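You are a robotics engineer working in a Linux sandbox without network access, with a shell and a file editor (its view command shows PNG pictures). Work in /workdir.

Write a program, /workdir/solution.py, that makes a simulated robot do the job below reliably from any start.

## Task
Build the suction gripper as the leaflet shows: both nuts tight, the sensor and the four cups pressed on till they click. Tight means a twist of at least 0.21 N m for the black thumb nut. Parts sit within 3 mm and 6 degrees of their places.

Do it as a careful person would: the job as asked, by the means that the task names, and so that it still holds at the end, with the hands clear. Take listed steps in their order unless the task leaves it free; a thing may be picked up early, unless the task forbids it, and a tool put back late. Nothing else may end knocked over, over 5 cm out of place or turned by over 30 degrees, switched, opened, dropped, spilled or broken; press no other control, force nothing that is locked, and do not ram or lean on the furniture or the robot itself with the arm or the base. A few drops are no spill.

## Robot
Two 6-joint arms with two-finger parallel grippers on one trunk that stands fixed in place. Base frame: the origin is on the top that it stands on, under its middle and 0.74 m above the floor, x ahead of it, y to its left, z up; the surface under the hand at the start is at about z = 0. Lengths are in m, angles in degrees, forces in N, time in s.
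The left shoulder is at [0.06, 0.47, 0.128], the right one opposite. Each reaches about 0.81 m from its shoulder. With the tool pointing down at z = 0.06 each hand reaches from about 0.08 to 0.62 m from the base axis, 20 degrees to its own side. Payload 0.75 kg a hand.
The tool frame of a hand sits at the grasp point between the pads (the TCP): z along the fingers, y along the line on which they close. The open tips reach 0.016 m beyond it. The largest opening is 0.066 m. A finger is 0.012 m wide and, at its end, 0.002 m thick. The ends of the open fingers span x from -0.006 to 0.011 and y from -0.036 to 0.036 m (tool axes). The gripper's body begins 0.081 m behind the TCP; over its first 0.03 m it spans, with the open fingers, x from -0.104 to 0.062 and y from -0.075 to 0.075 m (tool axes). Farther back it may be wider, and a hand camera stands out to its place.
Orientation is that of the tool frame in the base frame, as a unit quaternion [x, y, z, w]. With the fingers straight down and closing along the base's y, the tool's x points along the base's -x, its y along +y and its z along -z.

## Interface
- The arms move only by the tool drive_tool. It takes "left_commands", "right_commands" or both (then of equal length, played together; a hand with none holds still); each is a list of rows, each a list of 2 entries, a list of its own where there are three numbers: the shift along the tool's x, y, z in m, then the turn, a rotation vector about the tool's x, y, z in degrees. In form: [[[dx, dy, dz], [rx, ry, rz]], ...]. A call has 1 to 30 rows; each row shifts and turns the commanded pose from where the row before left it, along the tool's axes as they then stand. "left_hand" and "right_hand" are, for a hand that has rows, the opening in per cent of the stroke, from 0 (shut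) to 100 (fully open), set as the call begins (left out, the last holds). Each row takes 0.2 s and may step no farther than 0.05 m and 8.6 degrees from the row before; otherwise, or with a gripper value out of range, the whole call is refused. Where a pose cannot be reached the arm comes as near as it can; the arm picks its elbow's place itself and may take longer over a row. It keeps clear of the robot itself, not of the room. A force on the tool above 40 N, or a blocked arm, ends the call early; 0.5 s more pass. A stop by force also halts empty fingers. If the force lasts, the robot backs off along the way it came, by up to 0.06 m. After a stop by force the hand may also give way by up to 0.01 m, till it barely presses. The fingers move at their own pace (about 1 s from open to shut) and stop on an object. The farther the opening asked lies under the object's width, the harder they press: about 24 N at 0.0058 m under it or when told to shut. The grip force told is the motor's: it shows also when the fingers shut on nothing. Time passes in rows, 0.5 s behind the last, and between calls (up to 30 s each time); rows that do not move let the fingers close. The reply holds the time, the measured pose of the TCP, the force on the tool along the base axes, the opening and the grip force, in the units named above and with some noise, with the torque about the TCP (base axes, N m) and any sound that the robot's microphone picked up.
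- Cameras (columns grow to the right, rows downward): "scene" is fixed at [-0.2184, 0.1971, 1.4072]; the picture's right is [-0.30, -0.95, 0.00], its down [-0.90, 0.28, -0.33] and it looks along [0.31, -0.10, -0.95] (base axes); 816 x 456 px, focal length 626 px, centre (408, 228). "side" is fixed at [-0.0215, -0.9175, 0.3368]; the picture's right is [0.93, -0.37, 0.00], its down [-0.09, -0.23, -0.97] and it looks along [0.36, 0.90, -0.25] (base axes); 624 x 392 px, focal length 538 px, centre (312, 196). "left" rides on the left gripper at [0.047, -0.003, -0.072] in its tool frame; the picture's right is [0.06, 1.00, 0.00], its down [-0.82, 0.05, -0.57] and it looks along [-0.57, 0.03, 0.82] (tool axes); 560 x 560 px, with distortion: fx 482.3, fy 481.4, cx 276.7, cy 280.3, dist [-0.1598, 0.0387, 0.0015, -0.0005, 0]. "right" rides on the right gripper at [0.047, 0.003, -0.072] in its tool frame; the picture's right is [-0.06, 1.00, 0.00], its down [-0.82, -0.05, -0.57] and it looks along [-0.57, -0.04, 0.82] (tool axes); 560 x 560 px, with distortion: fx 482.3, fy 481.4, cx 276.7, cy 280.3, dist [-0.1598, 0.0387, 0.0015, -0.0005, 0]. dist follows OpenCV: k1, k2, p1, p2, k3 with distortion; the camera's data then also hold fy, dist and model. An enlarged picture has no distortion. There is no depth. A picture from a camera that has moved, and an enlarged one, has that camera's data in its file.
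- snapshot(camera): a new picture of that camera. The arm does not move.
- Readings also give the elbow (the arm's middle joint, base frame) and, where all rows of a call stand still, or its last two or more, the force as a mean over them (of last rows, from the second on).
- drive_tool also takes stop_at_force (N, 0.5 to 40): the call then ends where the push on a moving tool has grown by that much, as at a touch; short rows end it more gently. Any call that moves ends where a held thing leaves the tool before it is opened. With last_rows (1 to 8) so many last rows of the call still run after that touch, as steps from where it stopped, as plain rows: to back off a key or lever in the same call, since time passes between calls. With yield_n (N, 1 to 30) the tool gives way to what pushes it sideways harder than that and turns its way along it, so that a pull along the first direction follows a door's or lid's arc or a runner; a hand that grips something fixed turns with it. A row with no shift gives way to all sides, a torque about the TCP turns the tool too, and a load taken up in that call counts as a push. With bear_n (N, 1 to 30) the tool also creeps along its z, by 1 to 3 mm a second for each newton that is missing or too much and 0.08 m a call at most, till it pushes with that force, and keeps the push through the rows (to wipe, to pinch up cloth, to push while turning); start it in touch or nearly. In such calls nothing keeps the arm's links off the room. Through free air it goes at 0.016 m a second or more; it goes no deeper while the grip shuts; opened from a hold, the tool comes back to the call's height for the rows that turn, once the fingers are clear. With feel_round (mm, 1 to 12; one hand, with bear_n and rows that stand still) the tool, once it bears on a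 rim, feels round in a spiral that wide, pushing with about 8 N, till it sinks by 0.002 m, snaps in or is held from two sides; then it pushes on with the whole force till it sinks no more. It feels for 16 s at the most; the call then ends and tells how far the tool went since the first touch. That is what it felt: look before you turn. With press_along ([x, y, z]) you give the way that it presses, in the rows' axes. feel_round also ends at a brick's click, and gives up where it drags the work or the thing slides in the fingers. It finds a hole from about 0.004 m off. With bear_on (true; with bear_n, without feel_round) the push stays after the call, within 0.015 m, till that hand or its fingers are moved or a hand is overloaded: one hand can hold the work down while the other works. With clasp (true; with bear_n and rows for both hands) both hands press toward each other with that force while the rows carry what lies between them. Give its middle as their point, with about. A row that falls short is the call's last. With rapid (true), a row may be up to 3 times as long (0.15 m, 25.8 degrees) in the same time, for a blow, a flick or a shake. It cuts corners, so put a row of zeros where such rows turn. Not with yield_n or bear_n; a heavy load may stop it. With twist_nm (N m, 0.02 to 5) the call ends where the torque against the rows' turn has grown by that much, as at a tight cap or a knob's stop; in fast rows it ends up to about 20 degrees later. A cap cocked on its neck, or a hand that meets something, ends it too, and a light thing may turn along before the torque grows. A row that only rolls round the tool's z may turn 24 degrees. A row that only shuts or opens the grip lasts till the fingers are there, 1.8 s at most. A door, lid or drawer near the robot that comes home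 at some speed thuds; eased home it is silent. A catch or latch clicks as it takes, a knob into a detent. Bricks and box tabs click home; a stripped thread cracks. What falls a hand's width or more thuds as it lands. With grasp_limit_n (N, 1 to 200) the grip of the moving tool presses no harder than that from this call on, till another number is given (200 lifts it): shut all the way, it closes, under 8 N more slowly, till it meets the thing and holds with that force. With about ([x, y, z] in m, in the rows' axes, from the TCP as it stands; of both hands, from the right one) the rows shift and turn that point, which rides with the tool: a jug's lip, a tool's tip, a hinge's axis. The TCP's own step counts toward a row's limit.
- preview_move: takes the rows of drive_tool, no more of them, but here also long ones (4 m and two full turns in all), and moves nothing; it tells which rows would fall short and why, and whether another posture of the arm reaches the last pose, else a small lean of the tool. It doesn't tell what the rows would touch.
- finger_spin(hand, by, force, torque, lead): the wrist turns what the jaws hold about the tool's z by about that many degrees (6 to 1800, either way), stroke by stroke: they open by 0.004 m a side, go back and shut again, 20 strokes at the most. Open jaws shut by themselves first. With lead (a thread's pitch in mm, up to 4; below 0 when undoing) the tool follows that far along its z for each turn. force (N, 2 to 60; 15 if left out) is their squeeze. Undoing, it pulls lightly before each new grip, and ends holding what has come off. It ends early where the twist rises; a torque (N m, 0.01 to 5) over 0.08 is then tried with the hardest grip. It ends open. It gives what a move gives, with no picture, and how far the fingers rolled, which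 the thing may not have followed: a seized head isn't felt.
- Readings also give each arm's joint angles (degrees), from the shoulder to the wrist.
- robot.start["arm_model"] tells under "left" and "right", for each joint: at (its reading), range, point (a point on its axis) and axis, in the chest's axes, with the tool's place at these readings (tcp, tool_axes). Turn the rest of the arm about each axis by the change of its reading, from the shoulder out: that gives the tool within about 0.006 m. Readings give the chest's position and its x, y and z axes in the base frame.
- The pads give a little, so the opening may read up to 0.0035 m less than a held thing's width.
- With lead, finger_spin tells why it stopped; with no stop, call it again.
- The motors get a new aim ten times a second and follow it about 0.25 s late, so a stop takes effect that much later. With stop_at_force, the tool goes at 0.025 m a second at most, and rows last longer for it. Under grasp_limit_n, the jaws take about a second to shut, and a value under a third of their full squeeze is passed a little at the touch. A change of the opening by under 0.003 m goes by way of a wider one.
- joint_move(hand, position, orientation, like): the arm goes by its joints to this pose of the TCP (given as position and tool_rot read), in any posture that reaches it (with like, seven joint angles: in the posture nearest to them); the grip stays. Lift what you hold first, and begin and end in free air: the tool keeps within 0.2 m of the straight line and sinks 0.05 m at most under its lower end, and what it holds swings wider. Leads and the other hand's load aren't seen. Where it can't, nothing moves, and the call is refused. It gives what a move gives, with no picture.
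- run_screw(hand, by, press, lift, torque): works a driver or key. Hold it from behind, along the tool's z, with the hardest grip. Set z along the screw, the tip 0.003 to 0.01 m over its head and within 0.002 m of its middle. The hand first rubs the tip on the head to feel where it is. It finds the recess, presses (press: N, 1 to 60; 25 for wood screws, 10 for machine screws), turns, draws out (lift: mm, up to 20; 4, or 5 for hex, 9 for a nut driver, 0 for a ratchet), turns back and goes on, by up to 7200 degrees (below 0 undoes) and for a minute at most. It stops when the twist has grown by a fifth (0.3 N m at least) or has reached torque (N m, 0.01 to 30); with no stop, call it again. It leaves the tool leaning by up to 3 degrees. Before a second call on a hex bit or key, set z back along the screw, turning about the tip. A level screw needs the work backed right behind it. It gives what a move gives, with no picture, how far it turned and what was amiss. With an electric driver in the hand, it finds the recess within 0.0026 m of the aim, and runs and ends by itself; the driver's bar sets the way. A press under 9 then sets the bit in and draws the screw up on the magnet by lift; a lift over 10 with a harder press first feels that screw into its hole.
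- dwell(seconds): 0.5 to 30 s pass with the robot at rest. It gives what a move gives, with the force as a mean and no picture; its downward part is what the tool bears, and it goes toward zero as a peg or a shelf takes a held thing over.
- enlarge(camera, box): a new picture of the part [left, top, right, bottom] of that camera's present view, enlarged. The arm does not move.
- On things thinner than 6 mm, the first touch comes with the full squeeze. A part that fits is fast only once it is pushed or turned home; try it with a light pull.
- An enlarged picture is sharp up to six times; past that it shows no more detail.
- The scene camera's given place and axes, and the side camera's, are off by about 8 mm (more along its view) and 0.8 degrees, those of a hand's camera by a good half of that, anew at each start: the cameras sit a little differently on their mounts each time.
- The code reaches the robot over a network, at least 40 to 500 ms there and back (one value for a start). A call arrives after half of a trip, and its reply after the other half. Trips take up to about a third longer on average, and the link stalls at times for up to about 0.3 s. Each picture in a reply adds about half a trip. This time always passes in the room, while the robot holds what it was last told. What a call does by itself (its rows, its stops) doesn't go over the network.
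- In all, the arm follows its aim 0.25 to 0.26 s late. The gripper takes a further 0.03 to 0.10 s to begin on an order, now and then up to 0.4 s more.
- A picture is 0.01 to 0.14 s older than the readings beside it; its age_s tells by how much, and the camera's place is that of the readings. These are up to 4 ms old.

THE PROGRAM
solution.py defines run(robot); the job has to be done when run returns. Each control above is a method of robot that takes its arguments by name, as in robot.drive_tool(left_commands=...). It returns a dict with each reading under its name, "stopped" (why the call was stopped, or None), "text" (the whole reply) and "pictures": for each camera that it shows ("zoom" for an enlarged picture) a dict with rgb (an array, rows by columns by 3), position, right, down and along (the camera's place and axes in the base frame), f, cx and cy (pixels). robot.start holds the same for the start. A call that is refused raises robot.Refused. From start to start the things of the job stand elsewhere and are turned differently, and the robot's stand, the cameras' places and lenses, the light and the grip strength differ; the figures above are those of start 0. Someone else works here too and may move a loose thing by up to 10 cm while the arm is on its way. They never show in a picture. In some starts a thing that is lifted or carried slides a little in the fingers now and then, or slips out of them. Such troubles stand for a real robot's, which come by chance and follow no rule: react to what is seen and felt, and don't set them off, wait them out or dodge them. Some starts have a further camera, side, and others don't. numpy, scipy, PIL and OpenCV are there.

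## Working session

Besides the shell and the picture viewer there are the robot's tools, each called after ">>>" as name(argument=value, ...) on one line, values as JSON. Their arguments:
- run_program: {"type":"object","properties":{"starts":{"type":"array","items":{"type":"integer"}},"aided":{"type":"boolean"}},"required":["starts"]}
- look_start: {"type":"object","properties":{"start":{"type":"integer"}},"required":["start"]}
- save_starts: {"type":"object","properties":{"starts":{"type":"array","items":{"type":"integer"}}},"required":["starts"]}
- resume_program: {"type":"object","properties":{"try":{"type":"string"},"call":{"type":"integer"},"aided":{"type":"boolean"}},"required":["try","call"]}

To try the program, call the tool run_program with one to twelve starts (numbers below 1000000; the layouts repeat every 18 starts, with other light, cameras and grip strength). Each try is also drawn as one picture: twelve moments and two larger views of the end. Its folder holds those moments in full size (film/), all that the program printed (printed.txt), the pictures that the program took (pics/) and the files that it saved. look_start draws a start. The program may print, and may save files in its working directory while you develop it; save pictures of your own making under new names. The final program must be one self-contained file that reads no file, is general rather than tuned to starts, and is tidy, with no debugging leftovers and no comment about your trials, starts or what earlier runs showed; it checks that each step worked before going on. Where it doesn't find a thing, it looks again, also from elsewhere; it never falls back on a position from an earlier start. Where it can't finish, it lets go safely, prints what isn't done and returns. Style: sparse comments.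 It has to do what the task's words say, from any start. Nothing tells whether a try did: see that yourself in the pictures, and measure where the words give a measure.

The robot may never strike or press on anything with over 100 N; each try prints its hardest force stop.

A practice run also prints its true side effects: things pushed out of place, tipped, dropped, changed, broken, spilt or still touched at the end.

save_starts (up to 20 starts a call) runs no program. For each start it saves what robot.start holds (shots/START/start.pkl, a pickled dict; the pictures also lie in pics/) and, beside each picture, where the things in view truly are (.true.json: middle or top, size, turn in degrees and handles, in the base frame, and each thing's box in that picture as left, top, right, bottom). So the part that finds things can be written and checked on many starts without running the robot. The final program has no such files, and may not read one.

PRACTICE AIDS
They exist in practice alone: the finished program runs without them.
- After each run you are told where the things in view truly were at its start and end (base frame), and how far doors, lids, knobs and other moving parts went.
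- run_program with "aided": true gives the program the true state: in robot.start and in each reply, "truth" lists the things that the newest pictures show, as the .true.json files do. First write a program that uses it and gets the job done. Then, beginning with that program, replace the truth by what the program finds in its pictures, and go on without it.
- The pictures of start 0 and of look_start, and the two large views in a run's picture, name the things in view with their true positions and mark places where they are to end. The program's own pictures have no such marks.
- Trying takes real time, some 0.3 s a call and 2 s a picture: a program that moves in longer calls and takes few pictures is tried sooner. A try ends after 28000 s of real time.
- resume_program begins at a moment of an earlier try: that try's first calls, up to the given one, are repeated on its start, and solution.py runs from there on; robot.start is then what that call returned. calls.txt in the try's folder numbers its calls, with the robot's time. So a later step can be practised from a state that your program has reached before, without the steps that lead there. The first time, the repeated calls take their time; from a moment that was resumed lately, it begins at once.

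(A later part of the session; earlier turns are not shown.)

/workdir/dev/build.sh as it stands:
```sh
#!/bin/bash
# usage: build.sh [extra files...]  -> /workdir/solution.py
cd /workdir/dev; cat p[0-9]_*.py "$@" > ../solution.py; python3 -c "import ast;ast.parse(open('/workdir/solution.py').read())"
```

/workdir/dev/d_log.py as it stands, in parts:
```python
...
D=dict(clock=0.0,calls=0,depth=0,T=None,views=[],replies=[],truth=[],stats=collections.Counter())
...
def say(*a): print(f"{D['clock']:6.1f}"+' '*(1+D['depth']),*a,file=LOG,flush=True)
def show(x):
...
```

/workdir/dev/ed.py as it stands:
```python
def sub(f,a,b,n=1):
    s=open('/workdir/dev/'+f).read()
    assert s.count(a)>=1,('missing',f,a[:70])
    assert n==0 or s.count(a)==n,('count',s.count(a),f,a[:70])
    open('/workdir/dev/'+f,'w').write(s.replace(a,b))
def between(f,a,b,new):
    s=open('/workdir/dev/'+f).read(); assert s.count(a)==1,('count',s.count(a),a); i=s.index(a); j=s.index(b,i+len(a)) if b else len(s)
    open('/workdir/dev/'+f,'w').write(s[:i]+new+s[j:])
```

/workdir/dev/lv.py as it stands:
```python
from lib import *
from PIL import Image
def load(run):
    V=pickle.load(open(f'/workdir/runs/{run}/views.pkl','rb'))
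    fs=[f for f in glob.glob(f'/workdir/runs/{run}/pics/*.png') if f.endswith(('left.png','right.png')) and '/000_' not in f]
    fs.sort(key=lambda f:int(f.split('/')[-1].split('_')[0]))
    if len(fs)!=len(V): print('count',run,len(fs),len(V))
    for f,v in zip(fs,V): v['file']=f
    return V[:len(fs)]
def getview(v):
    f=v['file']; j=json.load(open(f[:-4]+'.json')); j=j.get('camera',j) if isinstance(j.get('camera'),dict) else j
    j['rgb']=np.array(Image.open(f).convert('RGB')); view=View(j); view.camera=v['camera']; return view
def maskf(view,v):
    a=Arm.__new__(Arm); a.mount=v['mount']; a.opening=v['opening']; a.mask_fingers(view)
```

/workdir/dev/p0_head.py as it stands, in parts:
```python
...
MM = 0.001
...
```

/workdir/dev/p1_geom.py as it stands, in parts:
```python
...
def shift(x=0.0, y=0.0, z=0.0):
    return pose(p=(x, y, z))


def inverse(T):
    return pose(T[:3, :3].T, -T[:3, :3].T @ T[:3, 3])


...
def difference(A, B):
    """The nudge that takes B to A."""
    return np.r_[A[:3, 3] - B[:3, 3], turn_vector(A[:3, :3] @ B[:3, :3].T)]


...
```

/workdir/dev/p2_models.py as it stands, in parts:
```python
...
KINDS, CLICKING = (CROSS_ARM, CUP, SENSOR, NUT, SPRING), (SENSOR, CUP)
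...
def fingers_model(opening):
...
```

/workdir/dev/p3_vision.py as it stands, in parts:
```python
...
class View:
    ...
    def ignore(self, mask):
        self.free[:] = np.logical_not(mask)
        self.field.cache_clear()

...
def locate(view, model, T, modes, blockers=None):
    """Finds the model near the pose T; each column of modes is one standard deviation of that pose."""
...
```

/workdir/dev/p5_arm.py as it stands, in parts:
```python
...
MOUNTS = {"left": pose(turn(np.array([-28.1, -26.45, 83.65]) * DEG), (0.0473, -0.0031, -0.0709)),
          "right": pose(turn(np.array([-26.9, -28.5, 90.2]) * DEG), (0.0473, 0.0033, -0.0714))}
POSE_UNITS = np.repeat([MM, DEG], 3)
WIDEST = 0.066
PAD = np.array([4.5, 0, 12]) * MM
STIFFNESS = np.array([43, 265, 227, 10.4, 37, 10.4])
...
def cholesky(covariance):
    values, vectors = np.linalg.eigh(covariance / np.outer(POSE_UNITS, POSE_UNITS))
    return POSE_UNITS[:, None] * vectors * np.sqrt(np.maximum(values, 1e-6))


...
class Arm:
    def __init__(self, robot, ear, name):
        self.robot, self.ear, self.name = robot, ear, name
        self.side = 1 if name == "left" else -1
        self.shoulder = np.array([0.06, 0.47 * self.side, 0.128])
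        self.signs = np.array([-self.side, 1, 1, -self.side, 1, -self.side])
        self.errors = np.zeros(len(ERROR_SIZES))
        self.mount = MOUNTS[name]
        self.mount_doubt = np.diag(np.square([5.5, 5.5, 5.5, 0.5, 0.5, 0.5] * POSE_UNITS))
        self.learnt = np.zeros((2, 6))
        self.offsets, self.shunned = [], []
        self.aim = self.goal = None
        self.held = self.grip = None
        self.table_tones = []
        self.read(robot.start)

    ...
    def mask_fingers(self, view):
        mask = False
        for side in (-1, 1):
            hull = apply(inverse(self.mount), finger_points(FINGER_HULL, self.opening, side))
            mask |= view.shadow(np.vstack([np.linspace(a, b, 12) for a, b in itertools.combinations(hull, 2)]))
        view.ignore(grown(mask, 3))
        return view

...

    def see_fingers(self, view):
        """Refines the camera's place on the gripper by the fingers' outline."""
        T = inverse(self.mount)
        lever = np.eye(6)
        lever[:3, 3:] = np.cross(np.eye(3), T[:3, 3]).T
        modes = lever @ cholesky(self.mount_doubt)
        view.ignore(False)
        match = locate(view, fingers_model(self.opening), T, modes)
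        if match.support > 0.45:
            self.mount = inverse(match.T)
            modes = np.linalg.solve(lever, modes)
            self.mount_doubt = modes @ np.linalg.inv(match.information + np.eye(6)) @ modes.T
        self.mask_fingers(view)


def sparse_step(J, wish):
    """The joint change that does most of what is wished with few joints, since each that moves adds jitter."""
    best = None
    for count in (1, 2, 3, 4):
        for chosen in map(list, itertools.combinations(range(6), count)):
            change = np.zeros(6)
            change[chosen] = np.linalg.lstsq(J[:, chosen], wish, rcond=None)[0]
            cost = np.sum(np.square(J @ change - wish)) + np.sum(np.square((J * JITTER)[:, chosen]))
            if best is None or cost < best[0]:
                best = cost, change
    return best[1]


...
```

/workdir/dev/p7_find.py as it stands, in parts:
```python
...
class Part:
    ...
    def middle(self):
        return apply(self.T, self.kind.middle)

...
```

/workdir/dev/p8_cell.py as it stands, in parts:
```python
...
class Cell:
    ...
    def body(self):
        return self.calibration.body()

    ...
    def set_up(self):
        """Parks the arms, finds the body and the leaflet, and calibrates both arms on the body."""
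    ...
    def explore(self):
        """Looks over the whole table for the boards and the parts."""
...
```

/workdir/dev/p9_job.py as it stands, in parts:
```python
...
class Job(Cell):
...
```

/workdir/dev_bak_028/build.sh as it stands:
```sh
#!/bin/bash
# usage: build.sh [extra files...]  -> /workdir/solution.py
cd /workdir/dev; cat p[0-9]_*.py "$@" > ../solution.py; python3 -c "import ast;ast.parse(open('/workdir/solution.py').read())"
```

```bash
cd /workdir/dev; python3 - <<'EOF'
from ed import *
between('p5_arm.py','    def see_fingers(self, view):','\n\ndef sparse_step','''    def see_fingers(self, view):
        """Refines the camera's place on the gripper by the fingers' outline, afresh if that fits better."""
        view.ignore(False)
        fresh = [(MOUNTS[self.name] @ shift(z=depth * MM), MOUNT_DOUBT) for depth in (0, 10, -10)]
        least = 0.52
        for mount, doubt in [(self.mount, self.mount_doubt)] + fresh:
            T = inverse(mount)
            lever = np.eye(6)
            lever[:3, 3:] = np.cross(np.eye(3), T[:3, 3]).T
            modes = cholesky(doubt)
            match = locate(view, fingers_model(self.opening), T, lever @ modes)
            if match.support > least:
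                least = match.support + 0.05
                self.mount = inverse(match.T)
                self.mount_doubt = modes @ np.linalg.inv(match.information + np.eye(6)) @ modes.T
        self.mask_fingers(view)
''')
sub('p5_arm.py','''        self.mount = MOUNTS[name]
        self.mount_doubt = np.diag(np.square([5.5, 5.5, 5.5, 0.5, 0.5, 0.5] * POSE_UNITS))
''','''        self.mount, self.mount_doubt = MOUNTS[name], MOUNT_DOUBT
''')
sub('p5_arm.py','''WIDEST = 0.066
''','''MOUNT_DOUBT = np.diag(np.square([5.5, 5.5, 5.5, 0.5, 0.5, 0.5] * POSE_UNITS))
WIDEST = 0.066
''')
EOF
cat ed.py; grep -n "def see_fingers" -A24 p5_arm.py
cat > t27.py <<'EOF'
from lv import *
np.set_printoptions(suppress=True,linewidth=200,precision=1)
for run in sys.argv[1:]:
  V=load(run)
  for arm in('left','right'):
    a=Arm.__new__(Arm); a.name=arm; a.mount,a.mount_doubt=MOUNTS[arm],MOUNT_DOUBT
    for v in [v for v in V if v['arm']==arm][:3]:
        view=getview(v); a.opening=v['opening']; t=time.time(); a.see_fingers(view)
        print(run,arm,v['clock'],difference(a.mount,MOUNTS[arm])/POSE_UNITS,round(time.time()-t,1))
    print('   was',difference([v for v in V if v['arm']==arm][-1]['mount'],MOUNTS[arm])/POSE_UNITS)
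EOF
python3 t27.py 030_start83 030_start84 030_start78
```

```text
def sub(f,a,b,n=1):
    s=open('/workdir/dev/'+f).read()
    assert s.count(a)>=1,('missing',f,a[:70])
    assert n==0 or s.count(a)==n,('count',s.count(a),f,a[:70])
    open('/workdir/dev/'+f,'w').write(s.replace(a,b))
def between(f,a,b,new):
    s=open('/workdir/dev/'+f).read(); assert s.count(a)==1,('count',s.count(a),a); i=s.index(a); j=s.index(b,i+len(a)) if b else len(s)
    open('/workdir/dev/'+f,'w').write(s[:i]+new+s[j:])
324:    def see_fingers(self, view):
325-        """Refines the camera's place on the gripper by the fingers' outline, afresh if that fits better."""
326-        view.ignore(False)
327-        fresh = [(MOUNTS[self.name] @ shift(z=depth * MM), MOUNT_DOUBT) for depth in (0, 10, -10)]
328-        least = 0.52
329-        for mount, doubt in [(self.mount, self.mount_doubt)] + fresh:
330-            T = inverse(mount)
331-            lever = np.eye(6)
332-            lever[:3, 3:] = np.cross(np.eye(3), T[:3, 3]).T
333-            modes = cholesky(doubt)
334-            match = locate(view, fingers_model(self.opening), T, lever @ modes)
335-            if match.support > least:
336-                least = match.support + 0.05
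337-                self.mount = inverse(match.T)
338-                self.mount_doubt = modes @ np.linalg.inv(match.information + np.eye(6)) @ modes.T
339-        self.mask_fingers(view)
340-
341-
342-def sparse_step(J, wish):
343-    """The joint change that does most of what is wished with few joints, since each that moves adds jitter."""
344-    best = None
345-    for count in (1, 2, 3, 4):
346-        for chosen in map(list, itertools.combinations(range(6), count)):
347-            change = np.zeros(6)
348-            change[chosen] = np.linalg.lstsq(J[:, chosen], wish, rcond=None)[0]
030_start83 left 14.8 [-7.3 -1.8  9.9 -0.2  0.   0.2] 1.7
030_start83 left 19.6 [-7.4 -1.9  9.9 -0.3  0.1  0.2] 0.6
030_start83 left 25.8 [-7.5 -1.9  9.8 -0.3  0.2  0.2] 1.3
   was [  5.7   6.6 -12.5   0.   -0.3  -0.2]
030_start83 right 70.6 [-4.1 -0.3  4.  -0.2 -0.   0.3] 1.4
030_start83 right 134.2 [-4.2 -0.1  4.  -0.1  0.   0.3] 1.1
030_start83 right 197.2 [-4.2 -0.1  4.  -0.1 -0.   0.3] 1.1
   was [0. 0. 0. 0. 0. 0.]
030_start84 left 13.6 [ 3.7  3.3 -7.1 -0.2  0.1 -0. ] 1.3
030_start84 left 17.3 [ 3.6  3.1 -7.2 -0.2  0.2 -0.1] 0.6
030_start84 left 20.2 [ 3.5  2.8 -7.3 -0.4  0.2 -0.2] 1.2
   was [ 3.5  2.8 -7.3 -0.4  0.2 -0.2]
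030_start84 right 32.1 [-1.3  2.   5.5 -0.1  0.   0.2] 1.5
030_start84 right 37.5 [-1.3  2.3  5.5  0.   0.   0.3] 0.8
030_start84 right 43.0 [-1.4  2.3  5.5  0.   0.   0.3] 1.4
   was [-1.4  2.3  5.5  0.   0.   0.3]
030_start78 left 13.7 [-0.1 -0.3  3.3 -0.1  0.  -0. ] 1.8
030_start78 left 19.1 [-0.1 -0.5  3.2 -0.1  0.  -0.1] 0.7
030_start78 left 25.2 [-0.1 -0.5  3.3 -0.2  0.  -0.1] 1.2
   was [-0.1 -0.5  3.3 -0.2  0.  -0.1]
030_start78 right 40.6 [-4.  -1.1 -1.3  0.1  0.  -0.1] 1.5
030_start78 right 45.5 [-4.1 -1.3 -1.4  0.   0.1 -0.2] 0.8
030_start78 right 50.4 [-4.1 -1.3 -1.4 -0.   0.1 -0.2] 1.2
   was [-4.1 -1.3 -1.4 -0.   0.1 -0.2]
```

```bash
cd /workdir/dev; cat > d_explore.py <<'EOF'

def _build(s):
    s.set_up(); t0=D['clock']; s.explore()
    tr={}
    for t in D['robot'].start.get('truth',[])+[t for v in D['views'] for t in v['truth']]: tr[t['name']]=t
    out=f"t{t0:.0f}/{D['clock']:.0f}"
    for n,T in (('gripper body',s.body()),('leaflet',s.leaflet)):
        if n in tr: out+=f" {n[-4:]} {((T[:2,3]-tr[n]['centre'][:2])/MM).round()}"
    left=list(s.loose); worst=0
    for n,t in tr.items():
        for k in KINDS:
            if k.name.split()[-1] in n and not any(w in n for w in('board','tray','holder','rack')):
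                c=[p for p in left if p.kind is k and np.linalg.norm(p.middle()[:2]-t['centre'][:2])<0.022]
                if c: left.remove(c[0]); worst=max(worst,np.linalg.norm(c[0].middle()[:2]-t['centre'][:2]))
                else: out+=f" MISS {n} {(np.array(t['centre'])/MM).round()}"
    out+=f" worst {worst/MM:.0f} boards {len(s.boards)} extra {[show(p) for p in left]} mounts {[(difference(a.mount,MOUNTS[a.name])[:3]/MM).round().tolist() for a in s.arms]}"
    print(out); say(out)
Job.build=_build; Job.finish=lambda s:0
EOF
./build.sh d_log.py d_explore.py; python3 -c "
import pickle;V=pickle.load(open('/workdir/runs/030_start83/views.pkl','rb'));print(sorted({t['name'] for v in V for t in v['truth']}))"; grep -n "Kind(" p2_models.py
```

```text
['black thumb nut', 'blue cross arm', 'cup board', 'green suction cup', 'gripper body', 'sheet sensor', 'spring board', 'stem spring']
148:CROSS_ARM = Kind("cross arm", cross_arm_model(), "blue", (0, 16), [0],
150:NUT = Kind("thumb nut", turned_model(1.2, [(8.1, 0), (8.1, 10), (14.75, 10), (14.75, 22)], [0, 2, 3], [(4.3, 0), (4.3, 22)]),
155:SENSOR = Kind("sensor", turned_model(1.5, [(6, 0), (6, 12.5), (8.85, 12.5), (8.85, 57.7), (8.4, 60.1), (8.4, 67.7)],
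159:SPRING = Kind("spring", spring_model(), "dark", (0, 28), [0, 90],
161:CUP = Kind("cup", turned_model(1.4, [(8.95, 0), (8.95, 11.8), (15.7, 17.7), (12, 22), (15.5, 26.4), (12, 30), (20, 37)],
```

>>> run_program(starts=[83,100,101,102,103,104,105,106,107,108,109,110], aided=true)

```text
start 83: the program ran to its end; ended at 198 s after 75 calls; force stops 0; side effects: none; picture: runs/031_start83/film.png
truly, at the start (base frame, m): gripper body middle [0.215, -0.054, 0.044], turned -131.0 degrees; blue cross arm middle [0.399, 0.115, 0.028], turned -97.0 degrees; blue cross arm middle [0.361, 0.21, 0.028], turned -99.0 degrees; stem spring middle [0.29, 0.39, 0.014], turned -173.0 degrees; stem spring middle [0.503, 0.324, 0.014], turned 60.0 degrees; stem spring middle [0.473, 0.042, 0.014], turned -65.0 degrees; stem spring middle [0.329, 0.413, 0.014], turned -95.0 degrees; black thumb nut middle [0.515, 0.392, 0.011], turned 48.0 degrees; black thumb nut middle [0.222, 0.111, 0.011], turned -89.0 degrees; green suction cup middle [0.464, -0.055, 0.019], turned -44.0 degrees; green suction cup middle [0.476, -0.361, 0.019], turned 31.0 degrees; green suction cup middle [0.37, -0.377, 0.019], turned -34.0 degrees; green suction cup middle [0.392, 0.03, 0.019], turned 19.0 degrees; sheet sensor middle [0.311, -0.322, 0.046], turned -142.0 degrees; spring board middle [0.375, 0.31, 0.012], turned -90.0 degrees; cup board middle [0.391, -0.263, 0.013], turned -89.0 degrees
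truly, at the end (base frame, m): gripper body middle [0.215, -0.054, 0.044], turned -131.0 degrees; blue cross arm middle [0.399, 0.115, 0.028], turned -97.0 degrees; blue cross arm middle [0.361, 0.21, 0.028], turned -99.0 degrees; stem spring middle [0.29, 0.39, 0.014], turned -173.0 degrees; stem spring middle [0.503, 0.324, 0.014], turned 60.0 degrees; stem spring middle [0.473, 0.042, 0.014], turned -65.0 degrees; stem spring middle [0.329, 0.413, 0.014], turned -95.0 degrees; black thumb nut middle [0.515, 0.392, 0.011], turned 48.0 degrees; black thumb nut middle [0.222, 0.111, 0.011], turned -89.0 degrees; green suction cup middle [0.464, -0.055, 0.019], turned -44.0 degrees; green suction cup middle [0.476, -0.361, 0.019], turned 31.0 degrees; green suction cup middle [0.37, -0.377, 0.019], turned -34.0 degrees; green suction cup middle [0.392, 0.03, 0.019], turned 19.0 degrees; sheet sensor middle [0.311, -0.322, 0.046], turned -142.0 degrees; cup board middle [0.391, -0.263, 0.013], turned -89.0 degrees; spring board middle [0.375, 0.31, 0.012], turned -90.0 degrees
t54/198 body [-5.  1.] worst 6 boards 2 extra ['cup@[ 367. -375.   18.] lean 0', 'cup@[ 474. -357.   19.] lean 1', 'cross arm@[394. 116.  27.] lean 0', 'cup@[460. -53.  18.] lean 1', 'spring@[468.  43.  14.] lean 1', 'thumb nut@[510. 393.  10.] lean 0', 'spring@[498. 325.  14.] lean 1', 'spring@[286. 390.  13.] lean 1'] mounts [[-8.0, -2.0, 10.0], [-4.0, -0.0, 4.0]]
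{'found13': 1} cpu 85 192

start 100: the program ran to its end; ended at 154 s after 72 calls; force stops 0; side effects: none; picture: runs/031_start100/film.png
truly, at the start (base frame, m): gripper body middle [0.377, 0.02, 0.044], turned -102.0 degrees; blue cross arm middle [0.376, 0.192, 0.028], turned -98.0 degrees; blue cross arm middle [0.24, 0.5, 0.028], turned -75.0 degrees; stem spring middle [0.448, 0.479, 0.014], turned -75.0 degrees; stem spring middle [0.213, 0.324, 0.014], turned -100.0 degrees; stem spring middle [0.522, 0.261, 0.014], turned 28.0 degrees; stem spring middle [0.336, 0.286, 0.014], turned 123.0 degrees; black thumb nut middle [0.517, 0.413, 0.011], turned -124.0 degrees; black thumb nut middle [0.286, 0.259, 0.011], turned -58.0 degrees; green suction cup middle [0.23, -0.165, 0.019], turned 138.0 degrees; green suction cup middle [0.376, -0.215, 0.031], turned -135.0 degrees; green suction cup middle [0.369, -0.088, 0.019], turned 122.0 degrees; green suction cup middle [0.522, -0.259, 0.019], turned -89.0 degrees; sheet sensor middle [0.399, -0.338, 0.034], turned 4.0 degrees; spring board middle [0.375, 0.36, 0.012], turned -90.0 degrees; cup board middle [0.38, -0.22, 0.013], turned -90.0 degrees
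truly, at the end (base frame, m): gripper body middle [0.377, 0.02, 0.044], turned -102.0 degrees; blue cross arm middle [0.376, 0.192, 0.028], turned -98.0 degrees; blue cross arm middle [0.24, 0.5, 0.028], turned -75.0 degrees; stem spring middle [0.448, 0.479, 0.014], turned -75.0 degrees; stem spring middle [0.213, 0.324, 0.014], turned -100.0 degrees; stem spring middle [0.522, 0.261, 0.014], turned 28.0 degrees; stem spring middle [0.336, 0.286, 0.014], turned 123.0 degrees; black thumb nut middle [0.517, 0.413, 0.011], turned -124.0 degrees; black thumb nut middle [0.286, 0.259, 0.011], turned -58.0 degrees; green suction cup middle [0.23, -0.165, 0.019], turned 138.0 degrees; green suction cup middle [0.376, -0.215, 0.031], turned -135.0 degrees; green suction cup middle [0.369, -0.088, 0.019], turned 122.0 degrees; green suction cup middle [0.522, -0.259, 0.019], turned -89.0 degrees; sheet sensor middle [0.399, -0.338, 0.034], turned 4.0 degrees; spring board middle [0.375, 0.36, 0.012], turned -90.0 degrees; cup board middle [0.38, -0.22, 0.013], turned -90.0 degrees
t48/154 body [-5. -1.] flet [-5.  0.] MISS blue cross arm [240. 500.  28.] worst 7 boards 2 extra ['cup@[ 370. -217.   30.] lean 0', 'cup@[ 226. -168.   18.] lean 0', 'cup@[365. -90.  18.] lean 180', 'cross arm@[373. 192.  27.] lean 1', 'spring@[213. 325.  13.] lean 1', 'thumb nut@[516. 409.  10.] lean 1', 'spring@[519. 258.  14.] lean 1', 'spring@[448. 478.  14.] lean 1'] mounts [[1.0, 2.0, 4.0], [-1.0, -2.0, -3.0]]
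{'found12': 1} cpu 90 193

start 101: the program ran to its end; ended at 168 s after 76 calls; force stops 0; side effects: none; picture: runs/031_start101/film.png
truly, at the start (base frame, m): gripper body middle [0.215, -0.054, 0.044], turned -131.0 degrees; blue cross arm middle [0.399, 0.115, 0.028], turned -97.0 degrees; blue cross arm middle [0.361, 0.21, 0.028], turned -99.0 degrees; stem spring middle [0.29, 0.39, 0.014], turned -173.0 degrees; stem spring middle [0.503, 0.324, 0.014], turned 60.0 degrees; stem spring middle [0.473, 0.042, 0.014], turned -65.0 degrees; stem spring middle [0.329, 0.413, 0.014], turned -95.0 degrees; black thumb nut middle [0.515, 0.392, 0.011], turned 48.0 degrees; black thumb nut middle [0.222, 0.111, 0.011], turned -89.0 degrees; green suction cup middle [0.464, -0.055, 0.019], turned -44.0 degrees; green suction cup middle [0.476, -0.361, 0.019], turned 31.0 degrees; green suction cup middle [0.37, -0.377, 0.019], turned -34.0 degrees; green suction cup middle [0.392, 0.03, 0.019], turned 19.0 degrees; sheet sensor middle [0.311, -0.322, 0.046], turned -142.0 degrees; leaflet middle [0.609, -0.009, 0.133], turned -90.0 degrees; spring board middle [0.375, 0.31, 0.012], turned -90.0 degrees
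truly, at the end (base frame, m): gripper body middle [0.215, -0.054, 0.044], turned -131.0 degrees; blue cross arm middle [0.399, 0.115, 0.028], turned -97.0 degrees; blue cross arm middle [0.361, 0.21, 0.028], turned -99.0 degrees; stem spring middle [0.29, 0.39, 0.014], turned -173.0 degrees; stem spring middle [0.503, 0.324, 0.014], turned 60.0 degrees; stem spring middle [0.473, 0.042, 0.014], turned -65.0 degrees; stem spring middle [0.329, 0.413, 0.014], turned -95.0 degrees; black thumb nut middle [0.515, 0.392, 0.011], turned 48.0 degrees; black thumb nut middle [0.222, 0.111, 0.011], turned -89.0 degrees; green suction cup middle [0.464, -0.055, 0.019], turned -44.0 degrees; green suction cup middle [0.476, -0.361, 0.019], turned 31.0 degrees; green suction cup middle [0.37, -0.377, 0.019], turned -34.0 degrees; green suction cup middle [0.392, 0.03, 0.019], turned 19.0 degrees; sheet sensor middle [0.311, -0.322, 0.046], turned -142.0 degrees; spring board middle [0.375, 0.31, 0.012], turned -90.0 degrees; cup board middle [0.391, -0.263, 0.013], turned -89.0 degrees
t50/168 body [-6.  1.] flet [-9. -1.] worst 6 boards 2 extra ['cup@[ 368. -376.   18.] lean 0', 'cross arm@[393. 116.  27.] lean 1', 'spring@[467.  43.  13.] lean 1', 'spring@[285. 388.  14.] lean 1', 'thumb nut@[509. 392.  11.] lean 0', 'spring@[497. 324.  14.] lean 1', 'cup@[460. -53.  18.] lean 0', 'cup@[ 473. -358.   19.] lean 0'] mounts [[0.0, -4.0, 0.0], [5.0, -1.0, -2.0]]
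{'found13': 1} cpu 75 193

start 102: the program ran to its end; ended at 167 s after 72 calls; force stops 0; side effects: none; picture: runs/031_start102/film.png
truly, at the start (base frame, m): gripper body middle [0.159, -0.052, 0.044], turned -107.0 degrees; blue cross arm middle [0.253, 0.157, 0.028], turned -102.0 degrees; blue cross arm middle [0.318, -0.038, 0.028], turned 159.0 degrees; stem spring middle [0.323, 0.267, 0.026], turned 58.0 degrees; stem spring middle [0.385, 0.285, 0.014], turned -97.0 degrees; stem spring middle [0.153, 0.33, 0.014], turned 155.0 degrees; stem spring middle [0.212, 0.246, 0.014], turned -167.0 degrees; black thumb nut middle [0.409, 0.394, 0.011], turned 29.0 degrees; black thumb nut middle [0.11, 0.178, 0.011], turned -177.0 degrees; green suction cup middle [0.128, -0.235, 0.019], turned 88.0 degrees; green suction cup middle [0.162, -0.322, 0.019], turned 98.0 degrees; green suction cup middle [0.369, -0.253, 0.031], turned -60.0 degrees; green suction cup middle [0.199, -0.394, 0.019], turned 54.0 degrees; sheet sensor middle [0.213, -0.223, 0.046], turned 34.0 degrees; cup board middle [0.28, -0.27, 0.013], turned -90.0 degrees; leaflet middle [0.514, -0.025, 0.133], turned -90.0 degrees
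truly, at the end (base frame, m): gripper body middle [0.159, -0.052, 0.044], turned -107.0 degrees; blue cross arm middle [0.253, 0.157, 0.028], turned -102.0 degrees; blue cross arm middle [0.318, -0.038, 0.028], turned 159.0 degrees; stem spring middle [0.323, 0.267, 0.026], turned 58.0 degrees; stem spring middle [0.385, 0.285, 0.014], turned -97.0 degrees; stem spring middle [0.153, 0.33, 0.014], turned 155.0 degrees; stem spring middle [0.212, 0.246, 0.014], turned -167.0 degrees; black thumb nut middle [0.409, 0.394, 0.011], turned 29.0 degrees; black thumb nut middle [0.11, 0.178, 0.011], turned -177.0 degrees; green suction cup middle [0.128, -0.235, 0.019], turned 88.0 degrees; green suction cup middle [0.162, -0.322, 0.019], turned 98.0 degrees; green suction cup middle [0.369, -0.253, 0.031], turned -60.0 degrees; green suction cup middle [0.199, -0.394, 0.019], turned 54.0 degrees; sheet sensor middle [0.213, -0.223, 0.046], turned 34.0 degrees; spring board middle [0.275, 0.31, 0.012], turned -90.0 degrees; cup board middle [0.28, -0.27, 0.013], turned -90.0 degrees
t51/167 body [1. 2.] flet [-2. -1.] worst 6 boards 2 extra ['cup@[ 373. -253.   31.] lean 1', 'cup@[ 164. -322.   18.] lean 1', 'cup@[ 131. -234.   19.] lean 0', 'cross arm@[257. 160.  27.] lean 0', 'spring@[158. 333.  14.] lean 1', 'thumb nut@[412. 393.  10.] lean 1', 'spring@[326. 270.  27.] lean 1', 'spring@[387. 285.  13.] lean 1'] mounts [[0.0, 1.0, -6.0], [10.0, 0.0, -7.0]]
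{'found13': 1} cpu 92 192

start 103: the program ran to its end; ended at 188 s after 76 calls; force stops 0; side effects: none; picture: runs/031_start103/film.png
truly, at the start (base frame, m): gripper body middle [0.326, -0.01, 0.044], turned 83.0 degrees; blue cross arm middle [0.296, 0.14, 0.028], turned -96.0 degrees; blue cross arm middle [0.372, 0.232, 0.028], turned -83.0 degrees; stem spring middle [0.265, 0.422, 0.014], turned 44.0 degrees; stem spring middle [0.309, 0.284, 0.007], turned 173.0 degrees; stem spring middle [0.483, 0.254, 0.014], turned -169.0 degrees; stem spring middle [0.356, 0.482, 0.014], turned -16.0 degrees; black thumb nut middle [0.508, 0.44, 0.011], turned 45.0 degrees; black thumb nut middle [0.438, 0.474, 0.011], turned 34.0 degrees; green suction cup middle [0.335, -0.307, 0.019], turned 171.0 degrees; green suction cup middle [0.401, -0.336, 0.019], turned 142.0 degrees; green suction cup middle [0.449, -0.043, 0.019], turned -159.0 degrees; green suction cup middle [0.466, 0.046, 0.019], turned 141.0 degrees; sheet sensor middle [0.255, -0.287, 0.034], turned -26.0 degrees; spring board middle [0.375, 0.36, 0.012], turned -90.0 degrees; cup board middle [0.38, -0.22, 0.013], turned -90.0 degrees
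truly, at the end (base frame, m): gripper body middle [0.326, -0.01, 0.044], turned 83.0 degrees; blue cross arm middle [0.296, 0.14, 0.028], turned -96.0 degrees; blue cross arm middle [0.372, 0.232, 0.028], turned -83.0 degrees; stem spring middle [0.265, 0.422, 0.014], turned 44.0 degrees; stem spring middle [0.309, 0.284, 0.007], turned 173.0 degrees; stem spring middle [0.483, 0.254, 0.014], turned -169.0 degrees; stem spring middle [0.356, 0.482, 0.014], turned -16.0 degrees; black thumb nut middle [0.508, 0.44, 0.011], turned 45.0 degrees; black thumb nut middle [0.438, 0.474, 0.011], turned 34.0 degrees; green suction cup middle [0.335, -0.307, 0.019], turned 171.0 degrees; green suction cup middle [0.401, -0.336, 0.019], turned 142.0 degrees; green suction cup middle [0.449, -0.043, 0.019], turned -159.0 degrees; green suction cup middle [0.466, 0.046, 0.019], turned 141.0 degrees; sheet sensor middle [0.255, -0.287, 0.034], turned -26.0 degrees; spring board middle [0.375, 0.36, 0.012], turned -90.0 degrees; cup board middle [0.38, -0.22, 0.013], turned -90.0 degrees
t53/188 body [-1. -1.] flet [-4.  4.] worst 2 boards 2 extra ['cup@[ 401. -337.   18.] lean 0', 'cup@[ 335. -308.   18.] lean 0', 'cross arm@[296. 140.  27.] lean 1', 'spring@[310. 285.   9.] lean 90', 'spring@[482. 255.  13.] lean 0', 'spring@[265. 421.  14.] lean 1', 'thumb nut@[509. 439.  10.] lean 0', 'cup@[447. -44.  18.] lean 0'] mounts [[1.0, 4.0, -2.0], [2.0, -2.0, -10.0]]
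{'found13': 1} cpu 81 192

start 104: the program ran to its end; ended at 225 s after 85 calls; force stops 0; side effects: none; picture: runs/031_start104/film.png
truly, at the start (base frame, m): gripper body middle [0.273, -0.009, 0.044], turned -84.0 degrees; blue cross arm middle [0.356, 0.137, 0.028], turned -89.0 degrees; blue cross arm middle [0.288, 0.22, 0.028], turned 93.0 degrees; stem spring middle [0.353, 0.399, 0.014], turned -140.0 degrees; stem spring middle [0.205, 0.178, 0.014], turned -174.0 degrees; stem spring middle [0.166, 0.115, 0.014], turned 157.0 degrees; stem spring middle [0.165, 0.338, 0.014], turned -81.0 degrees; black thumb nut middle [0.405, 0.053, 0.011], turned 68.0 degrees; black thumb nut middle [0.251, 0.434, 0.011], turned -117.0 degrees; green suction cup middle [0.299, -0.21, 0.019], turned 17.0 degrees; green suction cup middle [0.397, -0.269, 0.031], turned -128.0 degrees; green suction cup middle [0.163, -0.205, 0.019], turned -9.0 degrees; green suction cup middle [0.393, -0.445, 0.019], turned 134.0 degrees; sheet sensor middle [0.237, -0.173, 0.034], turned 151.0 degrees; spring board middle [0.325, 0.31, 0.012], turned -90.0 degrees; leaflet middle [0.564, -0.025, 0.133], turned -90.0 degrees
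truly, at the end (base frame, m): gripper body middle [0.273, -0.009, 0.044], turned -84.0 degrees; blue cross arm middle [0.356, 0.137, 0.028], turned -89.0 degrees; blue cross arm middle [0.288, 0.22, 0.028], turned 93.0 degrees; stem spring middle [0.353, 0.399, 0.014], turned -140.0 degrees; stem spring middle [0.205, 0.178, 0.014], turned -174.0 degrees; stem spring middle [0.166, 0.115, 0.014], turned 157.0 degrees; stem spring middle [0.165, 0.338, 0.014], turned -81.0 degrees; black thumb nut middle [0.405, 0.053, 0.011], turned 68.0 degrees; black thumb nut middle [0.251, 0.434, 0.011], turned -117.0 degrees; green suction cup middle [0.299, -0.21, 0.019], turned 17.0 degrees; green suction cup middle [0.397, -0.269, 0.031], turned -128.0 degrees; green suction cup middle [0.163, -0.205, 0.019], turned -9.0 degrees; green suction cup middle [0.393, -0.445, 0.019], turned 134.0 degrees; sheet sensor middle [0.237, -0.173, 0.034], turned 151.0 degrees; cup board middle [0.34, -0.307, 0.013], turned -91.0 degrees; spring board middle [0.325, 0.31, 0.012], turned -90.0 degrees
t56/224 body [0. 1.] flet [-4.  3.] worst 6 boards 2 extra ['cup@[ 400. -267.   30.] lean 0', 'cup@[ 302. -212.   18.] lean 0', 'cup@[ 166. -209.   17.] lean 0', 'spring@[167. 116.  14.] lean 1', 'spring@[205. 181.  16.] lean 3', 'cross arm@[355. 139.  25.] lean 5', 'thumb nut@[405.  55.  10.] lean 0', 'spring@[349. 399.  14.] lean 0'] mounts [[-6.0, 2.0, 6.0], [10.0, 1.0, -7.0]]
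{'found13': 1} cpu 83 198

start 105: the program ran to its end; ended at 186 s after 76 calls; force stops 0; side effects: none; picture: runs/031_start105/film.png
truly, at the start (base frame, m): gripper body middle [0.2, -0.041, 0.044], turned 41.0 degrees; blue cross arm middle [0.236, 0.126, 0.028], turned -100.0 degrees; blue cross arm middle [0.151, 0.258, 0.028], turned -2.0 degrees; stem spring middle [0.356, 0.291, 0.026], turned 58.0 degrees; stem spring middle [0.349, -0.038, 0.014], turned 94.0 degrees; stem spring middle [0.371, 0.23, 0.026], turned 26.0 degrees; stem spring middle [0.282, 0.21, 0.026], turned -134.0 degrees; black thumb nut middle [0.497, 0.271, 0.011], turned 17.0 degrees; black thumb nut middle [0.311, 0.409, 0.011], turned -62.0 degrees; green suction cup middle [0.21, -0.296, 0.031], turned -67.0 degrees; green suction cup middle [0.404, -0.144, 0.019], turned -76.0 degrees; green suction cup middle [0.366, -0.283, 0.031], turned 105.0 degrees; green suction cup middle [0.312, -0.398, 0.019], turned 161.0 degrees; sheet sensor middle [0.412, -0.089, 0.034], turned -170.0 degrees; cup board middle [0.267, -0.256, 0.013], turned -91.0 degrees; leaflet middle [0.547, -0.014, 0.133], turned -88.0 degrees
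truly, at the end (base frame, m): gripper body middle [0.2, -0.041, 0.044], turned 41.0 degrees; blue cross arm middle [0.236, 0.126, 0.028], turned -100.0 degrees; blue cross arm middle [0.151, 0.258, 0.028], turned -2.0 degrees; stem spring middle [0.356, 0.291, 0.026], turned 58.0 degrees; stem spring middle [0.349, -0.038, 0.014], turned 94.0 degrees; stem spring middle [0.371, 0.23, 0.026], turned 26.0 degrees; stem spring middle [0.282, 0.21, 0.026], turned -134.0 degrees; black thumb nut middle [0.497, 0.271, 0.011], turned 17.0 degrees; black thumb nut middle [0.311, 0.409, 0.011], turned -62.0 degrees; green suction cup middle [0.21, -0.296, 0.031], turned -67.0 degrees; green suction cup middle [0.404, -0.144, 0.019], turned -76.0 degrees; green suction cup middle [0.366, -0.283, 0.031], turned 105.0 degrees; green suction cup middle [0.312, -0.398, 0.019], turned 161.0 degrees; sheet sensor middle [0.412, -0.089, 0.034], turned -170.0 degrees; spring board middle [0.307, 0.265, 0.012], turned -76.0 degrees; cup board middle [0.267, -0.256, 0.013], turned -91.0 degrees
t54/186 body [-5.  0.] flet [-7.  0.] worst 9 boards 2 extra ['cup@[ 359. -285.   31.] lean 1', 'cup@[ 398. -146.   18.] lean 0', 'cross arm@[232. 127.  27.] lean 0', 'spring@[352. 290.  26.] lean 1', 'spring@[367. 230.  26.] lean 0', 'thumb nut@[494. 268.  11.] lean 0', 'spring@[345. -39.  14.] lean 1', 'cup@[ 202. -297.   30.] lean 0'] mounts [[2.0, -3.0, -3.0], [6.0, -2.0, -1.0]]
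{'found13': 1} cpu 90 194

start 106: the program ran to its end; ended at 197 s after 82 calls; force stops 0; side effects: none; picture: runs/031_start106/film.png
truly, at the start (base frame, m): gripper body middle [0.238, -0.038, 0.044], turned -82.0 degrees; blue cross arm middle [0.272, 0.145, 0.028], turned 81.0 degrees; blue cross arm middle [0.32, 0.205, 0.028], turned -91.0 degrees; stem spring middle [0.429, 0.287, 0.014], turned -76.0 degrees; stem spring middle [0.222, 0.296, 0.014], turned -132.0 degrees; stem spring middle [0.264, 0.237, 0.007], turned 177.0 degrees; stem spring middle [0.374, 0.086, 0.014], turned -40.0 degrees; black thumb nut middle [0.344, 0.412, 0.011], turned 117.0 degrees; black thumb nut middle [0.488, 0.311, 0.011], turned -13.0 degrees; green suction cup middle [0.392, 0.014, 0.019], turned -132.0 degrees; green suction cup middle [0.193, -0.331, 0.019], turned -108.0 degrees; green suction cup middle [0.276, -0.403, 0.019], turned -153.0 degrees; green suction cup middle [0.412, -0.314, 0.031], turned 76.0 degrees; sheet sensor middle [0.436, -0.097, 0.034], turned -91.0 degrees; cup board middle [0.34, -0.247, 0.013], turned -95.0 degrees; leaflet middle [0.564, -0.025, 0.133], turned -90.0 degrees
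truly, at the end (base frame, m): gripper body middle [0.238, -0.038, 0.044], turned -82.0 degrees; blue cross arm middle [0.272, 0.145, 0.028], turned 81.0 degrees; blue cross arm middle [0.32, 0.205, 0.028], turned -91.0 degrees; stem spring middle [0.429, 0.287, 0.014], turned -76.0 degrees; stem spring middle [0.222, 0.296, 0.014], turned -132.0 degrees; stem spring middle [0.264, 0.237, 0.007], turned 177.0 degrees; stem spring middle [0.374, 0.086, 0.014], turned -40.0 degrees; black thumb nut middle [0.344, 0.412, 0.011], turned 117.0 degrees; black thumb nut middle [0.488, 0.311, 0.011], turned -13.0 degrees; green suction cup middle [0.392, 0.014, 0.019], turned -132.0 degrees; green suction cup middle [0.193, -0.331, 0.019], turned -108.0 degrees; green suction cup middle [0.276, -0.403, 0.019], turned -153.0 degrees; green suction cup middle [0.412, -0.314, 0.031], turned 76.0 degrees; sheet sensor middle [0.436, -0.097, 0.034], turned -91.0 degrees; cup board middle [0.34, -0.247, 0.013], turned -95.0 degrees; spring board middle [0.325, 0.31, 0.012], turned -90.0 degrees
t50/196 body [-5.  1.] flet [-8.  7.] worst 12 boards 2 extra ['cup@[ 275. -400.   18.] lean 0', 'cross arm@[264. 147.  26.] lean 5', 'spring@[212. 297.  15.] lean 1', 'spring@[254. 238.   4.] lean 92', 'spring@[418. 290.  14.] lean 1', 'thumb nut@[332. 413.  11.] lean 1', 'cup@[387.  17.  18.] lean 0', 'cup@[ 192. -331.   18.] lean 0'] mounts [[-4.0, 0.0, 1.0], [3.0, -0.0, 0.0]]
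{'found13': 1} cpu 80 194

start 107: the program ran to its end; ended at 201 s after 81 calls; force stops 0; side effects: none; picture: runs/031_start107/film.png
truly, at the start (base frame, m): gripper body middle [0.33, -0.021, 0.044], turned -27.0 degrees; blue cross arm middle [0.207, 0.134, 0.028], turned -91.0 degrees; blue cross arm middle [0.52, 0.319, 0.028], turned -37.0 degrees; stem spring middle [0.215, 0.385, 0.014], turned 140.0 degrees; stem spring middle [0.403, 0.267, 0.026], turned 29.0 degrees; stem spring middle [0.295, 0.189, 0.007], turned -9.0 degrees; stem spring middle [0.278, 0.381, 0.014], turned 131.0 degrees; black thumb nut middle [0.185, 0.187, 0.011], turned -15.0 degrees; black thumb nut middle [0.27, 0.253, 0.023], turned -6.0 degrees; green suction cup middle [0.268, -0.241, 0.031], turned 70.0 degrees; green suction cup middle [0.185, -0.279, 0.031], turned 71.0 degrees; green suction cup middle [0.339, -0.321, 0.019], turned 24.0 degrees; green suction cup middle [0.304, -0.389, 0.019], turned 4.0 degrees; sheet sensor middle [0.17, -0.115, 0.034], turned -53.0 degrees; spring board middle [0.323, 0.256, 0.012], turned -99.0 degrees; leaflet middle [0.564, -0.025, 0.133], turned -90.0 degrees
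truly, at the end (base frame, m): gripper body middle [0.33, -0.021, 0.044], turned -27.0 degrees; blue cross arm middle [0.207, 0.134, 0.028], turned -91.0 degrees; blue cross arm middle [0.52, 0.319, 0.028], turned -37.0 degrees; stem spring middle [0.215, 0.385, 0.014], turned 140.0 degrees; stem spring middle [0.403, 0.267, 0.026], turned 29.0 degrees; stem spring middle [0.295, 0.189, 0.007], turned -9.0 degrees; stem spring middle [0.278, 0.381, 0.014], turned 131.0 degrees; black thumb nut middle [0.185, 0.187, 0.011], turned -15.0 degrees; black thumb nut middle [0.27, 0.253, 0.023], turned -6.0 degrees; green suction cup middle [0.268, -0.241, 0.031], turned 70.0 degrees; green suction cup middle [0.185, -0.279, 0.031], turned 71.0 degrees; green suction cup middle [0.339, -0.321, 0.019], turned 24.0 degrees; green suction cup middle [0.304, -0.389, 0.019], turned 4.0 degrees; sheet sensor middle [0.17, -0.115, 0.034], turned -53.0 degrees; spring board middle [0.323, 0.256, 0.012], turned -99.0 degrees; cup board middle [0.279, -0.229, 0.013], turned -95.0 degrees
t51/201 body [-6.  4.] flet [-8.  7.] worst 9 boards 2 extra ['cup@[ 338. -318.   18.] lean 0', 'cup@[ 266. -239.   29.] lean 0', 'cup@[ 184. -279.   29.] lean 1', 'cross arm@[202. 139.  27.] lean 0', 'thumb nut@[180. 192.  11.] lean 0', 'spring@[397. 271.  27.] lean 1', 'spring@[289. 192.   5.] lean 91', 'spring@[270. 267.  19.] lean 89', 'spring@[208. 386.  14.] lean 1'] mounts [[-4.0, 1.0, 8.0], [-1.0, 0.0, 0.0]]
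{'found14': 1} cpu 89 194

start 108: the program ran to its end; ended at 199 s after 71 calls; force stops 0; side effects: none; picture: runs/031_start108/film.png
truly, at the start (base frame, m): gripper body middle [0.291, 0.017, 0.044], turned -5.0 degrees; blue cross arm middle [0.229, 0.131, 0.028], turned -89.0 degrees; blue cross arm middle [0.363, 0.213, 0.028], turned -86.0 degrees; stem spring middle [0.43, 0.412, 0.014], turned 62.0 degrees; stem spring middle [0.456, 0.326, 0.014], turned -109.0 degrees; stem spring middle [0.259, 0.279, 0.026], turned 18.0 degrees; stem spring middle [0.184, 0.314, 0.014], turned 28.0 degrees; black thumb nut middle [0.491, 0.257, 0.011], turned 106.0 degrees; black thumb nut middle [0.38, 0.431, 0.011], turned -101.0 degrees; green suction cup middle [0.305, -0.306, 0.031], turned -120.0 degrees; green suction cup middle [0.234, -0.39, 0.019], turned -124.0 degrees; green suction cup middle [0.408, -0.435, 0.019], turned -173.0 degrees; green suction cup middle [0.353, -0.231, 0.031], turned -77.0 degrees; sheet sensor middle [0.379, -0.119, 0.034], turned -78.0 degrees; leaflet middle [0.541, -0.052, 0.133], turned -89.0 degrees; cup board middle [0.323, -0.295, 0.013], turned -92.0 degrees
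truly, at the end (base frame, m): gripper body middle [0.291, 0.017, 0.044], turned -5.0 degrees; blue cross arm middle [0.229, 0.131, 0.028], turned -89.0 degrees; blue cross arm middle [0.363, 0.213, 0.028], turned -86.0 degrees; stem spring middle [0.43, 0.412, 0.014], turned 62.0 degrees; stem spring middle [0.456, 0.326, 0.014], turned -109.0 degrees; stem spring middle [0.259, 0.279, 0.026], turned 18.0 degrees; stem spring middle [0.184, 0.314, 0.014], turned 28.0 degrees; black thumb nut middle [0.491, 0.257, 0.011], turned 106.0 degrees; black thumb nut middle [0.38, 0.431, 0.011], turned -101.0 degrees; green suction cup middle [0.305, -0.306, 0.031], turned -120.0 degrees; green suction cup middle [0.234, -0.39, 0.019], turned -124.0 degrees; green suction cup middle [0.408, -0.435, 0.019], turned -173.0 degrees; green suction cup middle [0.353, -0.231, 0.031], turned -77.0 degrees; sheet sensor middle [0.379, -0.119, 0.034], turned -78.0 degrees; cup board middle [0.323, -0.295, 0.013], turned -92.0 degrees; spring board middle [0.324, 0.327, 0.012], turned -93.0 degrees
t58/198 body [-3. -1.] flet [-5. -2.] worst 5 boards 2 extra ['cup@[ 302. -306.   30.] lean 0', 'cup@[ 232. -390.   18.] lean 0', 'cup@[ 404. -435.   18.] lean 180', 'cross arm@[226. 130.  28.] lean 0', 'thumb nut@[489. 254.  10.] lean 0', 'spring@[256. 269.  14.] lean 0', 'spring@[454. 323.  14.] lean 1', 'spring@[429. 409.  14.] lean 0'] mounts [[9.0, 4.0, -2.0], [1.0, -1.0, -2.0]]
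{'found13': 1} cpu 84 214

start 109: the program ran to its end; ended at 158 s after 72 calls; force stops 0; side effects: none; picture: runs/031_start109/film.png
truly, at the start (base frame, m): gripper body middle [0.309, -0.051, 0.044], turned 139.0 degrees; blue cross arm middle [0.117, 0.187, 0.028], turned 180.0 degrees; blue cross arm middle [0.255, 0.177, 0.028], turned 82.0 degrees; stem spring middle [0.443, 0.126, 0.014], turned -177.0 degrees; stem spring middle [0.351, 0.379, 0.014], turned 103.0 degrees; stem spring middle [0.229, 0.393, 0.007], turned 179.0 degrees; stem spring middle [0.453, 0.229, 0.014], turned 94.0 degrees; black thumb nut middle [0.479, 0.336, 0.011], turned 53.0 degrees; black thumb nut middle [0.23, 0.423, 0.011], turned -64.0 degrees; green suction cup middle [0.237, -0.38, 0.019], turned 159.0 degrees; green suction cup middle [0.385, -0.408, 0.019], turned -100.0 degrees; green suction cup middle [0.166, -0.29, 0.019], turned -102.0 degrees; green suction cup middle [0.208, -0.22, 0.019], turned 84.0 degrees; sheet sensor middle [0.216, -0.325, 0.034], turned -144.0 degrees; leaflet middle [0.564, -0.025, 0.133], turned -90.0 degrees; cup board middle [0.33, -0.27, 0.013], turned -90.0 degrees
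truly, at the end (base frame, m): gripper body middle [0.309, -0.051, 0.044], turned 139.0 degrees; blue cross arm middle [0.117, 0.187, 0.028], turned 180.0 degrees; blue cross arm middle [0.255, 0.177, 0.028], turned 82.0 degrees; stem spring middle [0.443, 0.126, 0.014], turned -177.0 degrees; stem spring middle [0.351, 0.379, 0.014], turned 103.0 degrees; stem spring middle [0.229, 0.393, 0.007], turned 179.0 degrees; stem spring middle [0.453, 0.229, 0.014], turned 94.0 degrees; black thumb nut middle [0.479, 0.336, 0.011], turned 53.0 degrees; black thumb nut middle [0.23, 0.423, 0.011], turned -64.0 degrees; green suction cup middle [0.237, -0.38, 0.019], turned 159.0 degrees; green suction cup middle [0.385, -0.408, 0.019], turned -100.0 degrees; green suction cup middle [0.166, -0.29, 0.019], turned -102.0 degrees; green suction cup middle [0.208, -0.22, 0.019], turned 84.0 degrees; sheet sensor middle [0.216, -0.325, 0.034], turned -144.0 degrees; spring board middle [0.31, 0.308, 0.012], turned -91.0 degrees; cup board middle [0.33, -0.27, 0.013], turned -90.0 degrees
t48/157 body [2. 2.] flet [ 0. -1.] worst 6 boards 2 extra ['cup@[ 236. -380.   18.] lean 0', 'cup@[ 384. -408.   18.] lean 180', 'cup@[ 166. -289.   18.] lean 0', 'cross arm@[123. 192.  28.] lean 0', 'spring@[446. 127.  13.] lean 1', 'spring@[356. 379.  14.] lean 1', 'thumb nut@[483. 333.  11.] lean 0', 'spring@[236. 394.   5.] lean 91'] mounts [[2.0, -0.0, 6.0], [-2.0, -1.0, 5.0]]
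{'found13': 1} cpu 90 193

start 110: the program ran to its end; ended at 183 s after 77 calls; force stops 0; side effects: none; picture: runs/031_start110/film.png
truly, at the start (base frame, m): gripper body middle [0.303, -0.018, 0.044], turned -92.0 degrees; blue cross arm middle [0.287, 0.137, 0.028], turned -99.0 degrees; blue cross arm middle [0.251, 0.198, 0.028], turned -91.0 degrees; stem spring middle [0.156, 0.146, 0.014], turned 29.0 degrees; stem spring middle [0.165, 0.317, 0.014], turned 144.0 degrees; stem spring middle [0.172, 0.35, 0.014], turned 73.0 degrees; stem spring middle [0.36, 0.398, 0.007], turned -13.0 degrees; black thumb nut middle [0.432, 0.289, 0.014], turned -87.0 degrees; black thumb nut middle [0.285, 0.354, 0.024], turned 165.0 degrees; green suction cup middle [0.271, -0.39, 0.019], turned -33.0 degrees; green suction cup middle [0.393, -0.281, 0.019], turned -123.0 degrees; green suction cup middle [0.352, -0.188, 0.019], turned 10.0 degrees; green suction cup middle [0.141, -0.144, 0.019], turned 150.0 degrees; sheet sensor middle [0.14, -0.299, 0.034], turned -13.0 degrees; cup board middle [0.278, -0.264, 0.013], turned -94.0 degrees; spring board middle [0.329, 0.324, 0.012], turned -103.0 degrees
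truly, at the end (base frame, m): gripper body middle [0.303, -0.018, 0.044], turned -92.0 degrees; blue cross arm middle [0.287, 0.137, 0.028], turned -99.0 degrees; blue cross arm middle [0.251, 0.198, 0.028], turned -91.0 degrees; stem spring middle [0.156, 0.146, 0.014], turned 29.0 degrees; stem spring middle [0.165, 0.317, 0.014], turned 144.0 degrees; stem spring middle [0.172, 0.35, 0.014], turned 73.0 degrees; stem spring middle [0.36, 0.398, 0.007], turned -13.0 degrees; black thumb nut middle [0.432, 0.289, 0.014], turned -87.0 degrees; black thumb nut middle [0.285, 0.354, 0.024], turned 165.0 degrees; green suction cup middle [0.271, -0.39, 0.019], turned -33.0 degrees; green suction cup middle [0.393, -0.281, 0.019], turned -123.0 degrees; green suction cup middle [0.352, -0.188, 0.019], turned 10.0 degrees; green suction cup middle [0.141, -0.144, 0.019], turned 150.0 degrees; sheet sensor middle [0.14, -0.299, 0.034], turned -13.0 degrees; spring board middle [0.329, 0.324, 0.012], turned -103.0 degrees; cup board middle [0.278, -0.264, 0.013], turned -94.0 degrees
t50/183 body [-8. -3.] flet [-11.  -6.] worst 12 boards 2 extra ['cup@[ 382. -286.   19.] lean 0', 'cup@[ 255. -392.   18.] lean 0', 'cup@[ 341. -193.   19.] lean 0', 'cross arm@[281. 135.  27.] lean 0', 'spring@[150. 144.  14.] lean 0', 'thumb nut@[425. 284.  14.] lean 90', 'spring@[160. 313.  15.] lean 1', 'spring@[167. 346.  14.] lean 1'] mounts [[0.0, -3.0, 1.0], [-2.0, 2.0, 2.0]]
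{'found13': 1} cpu 90 214
```

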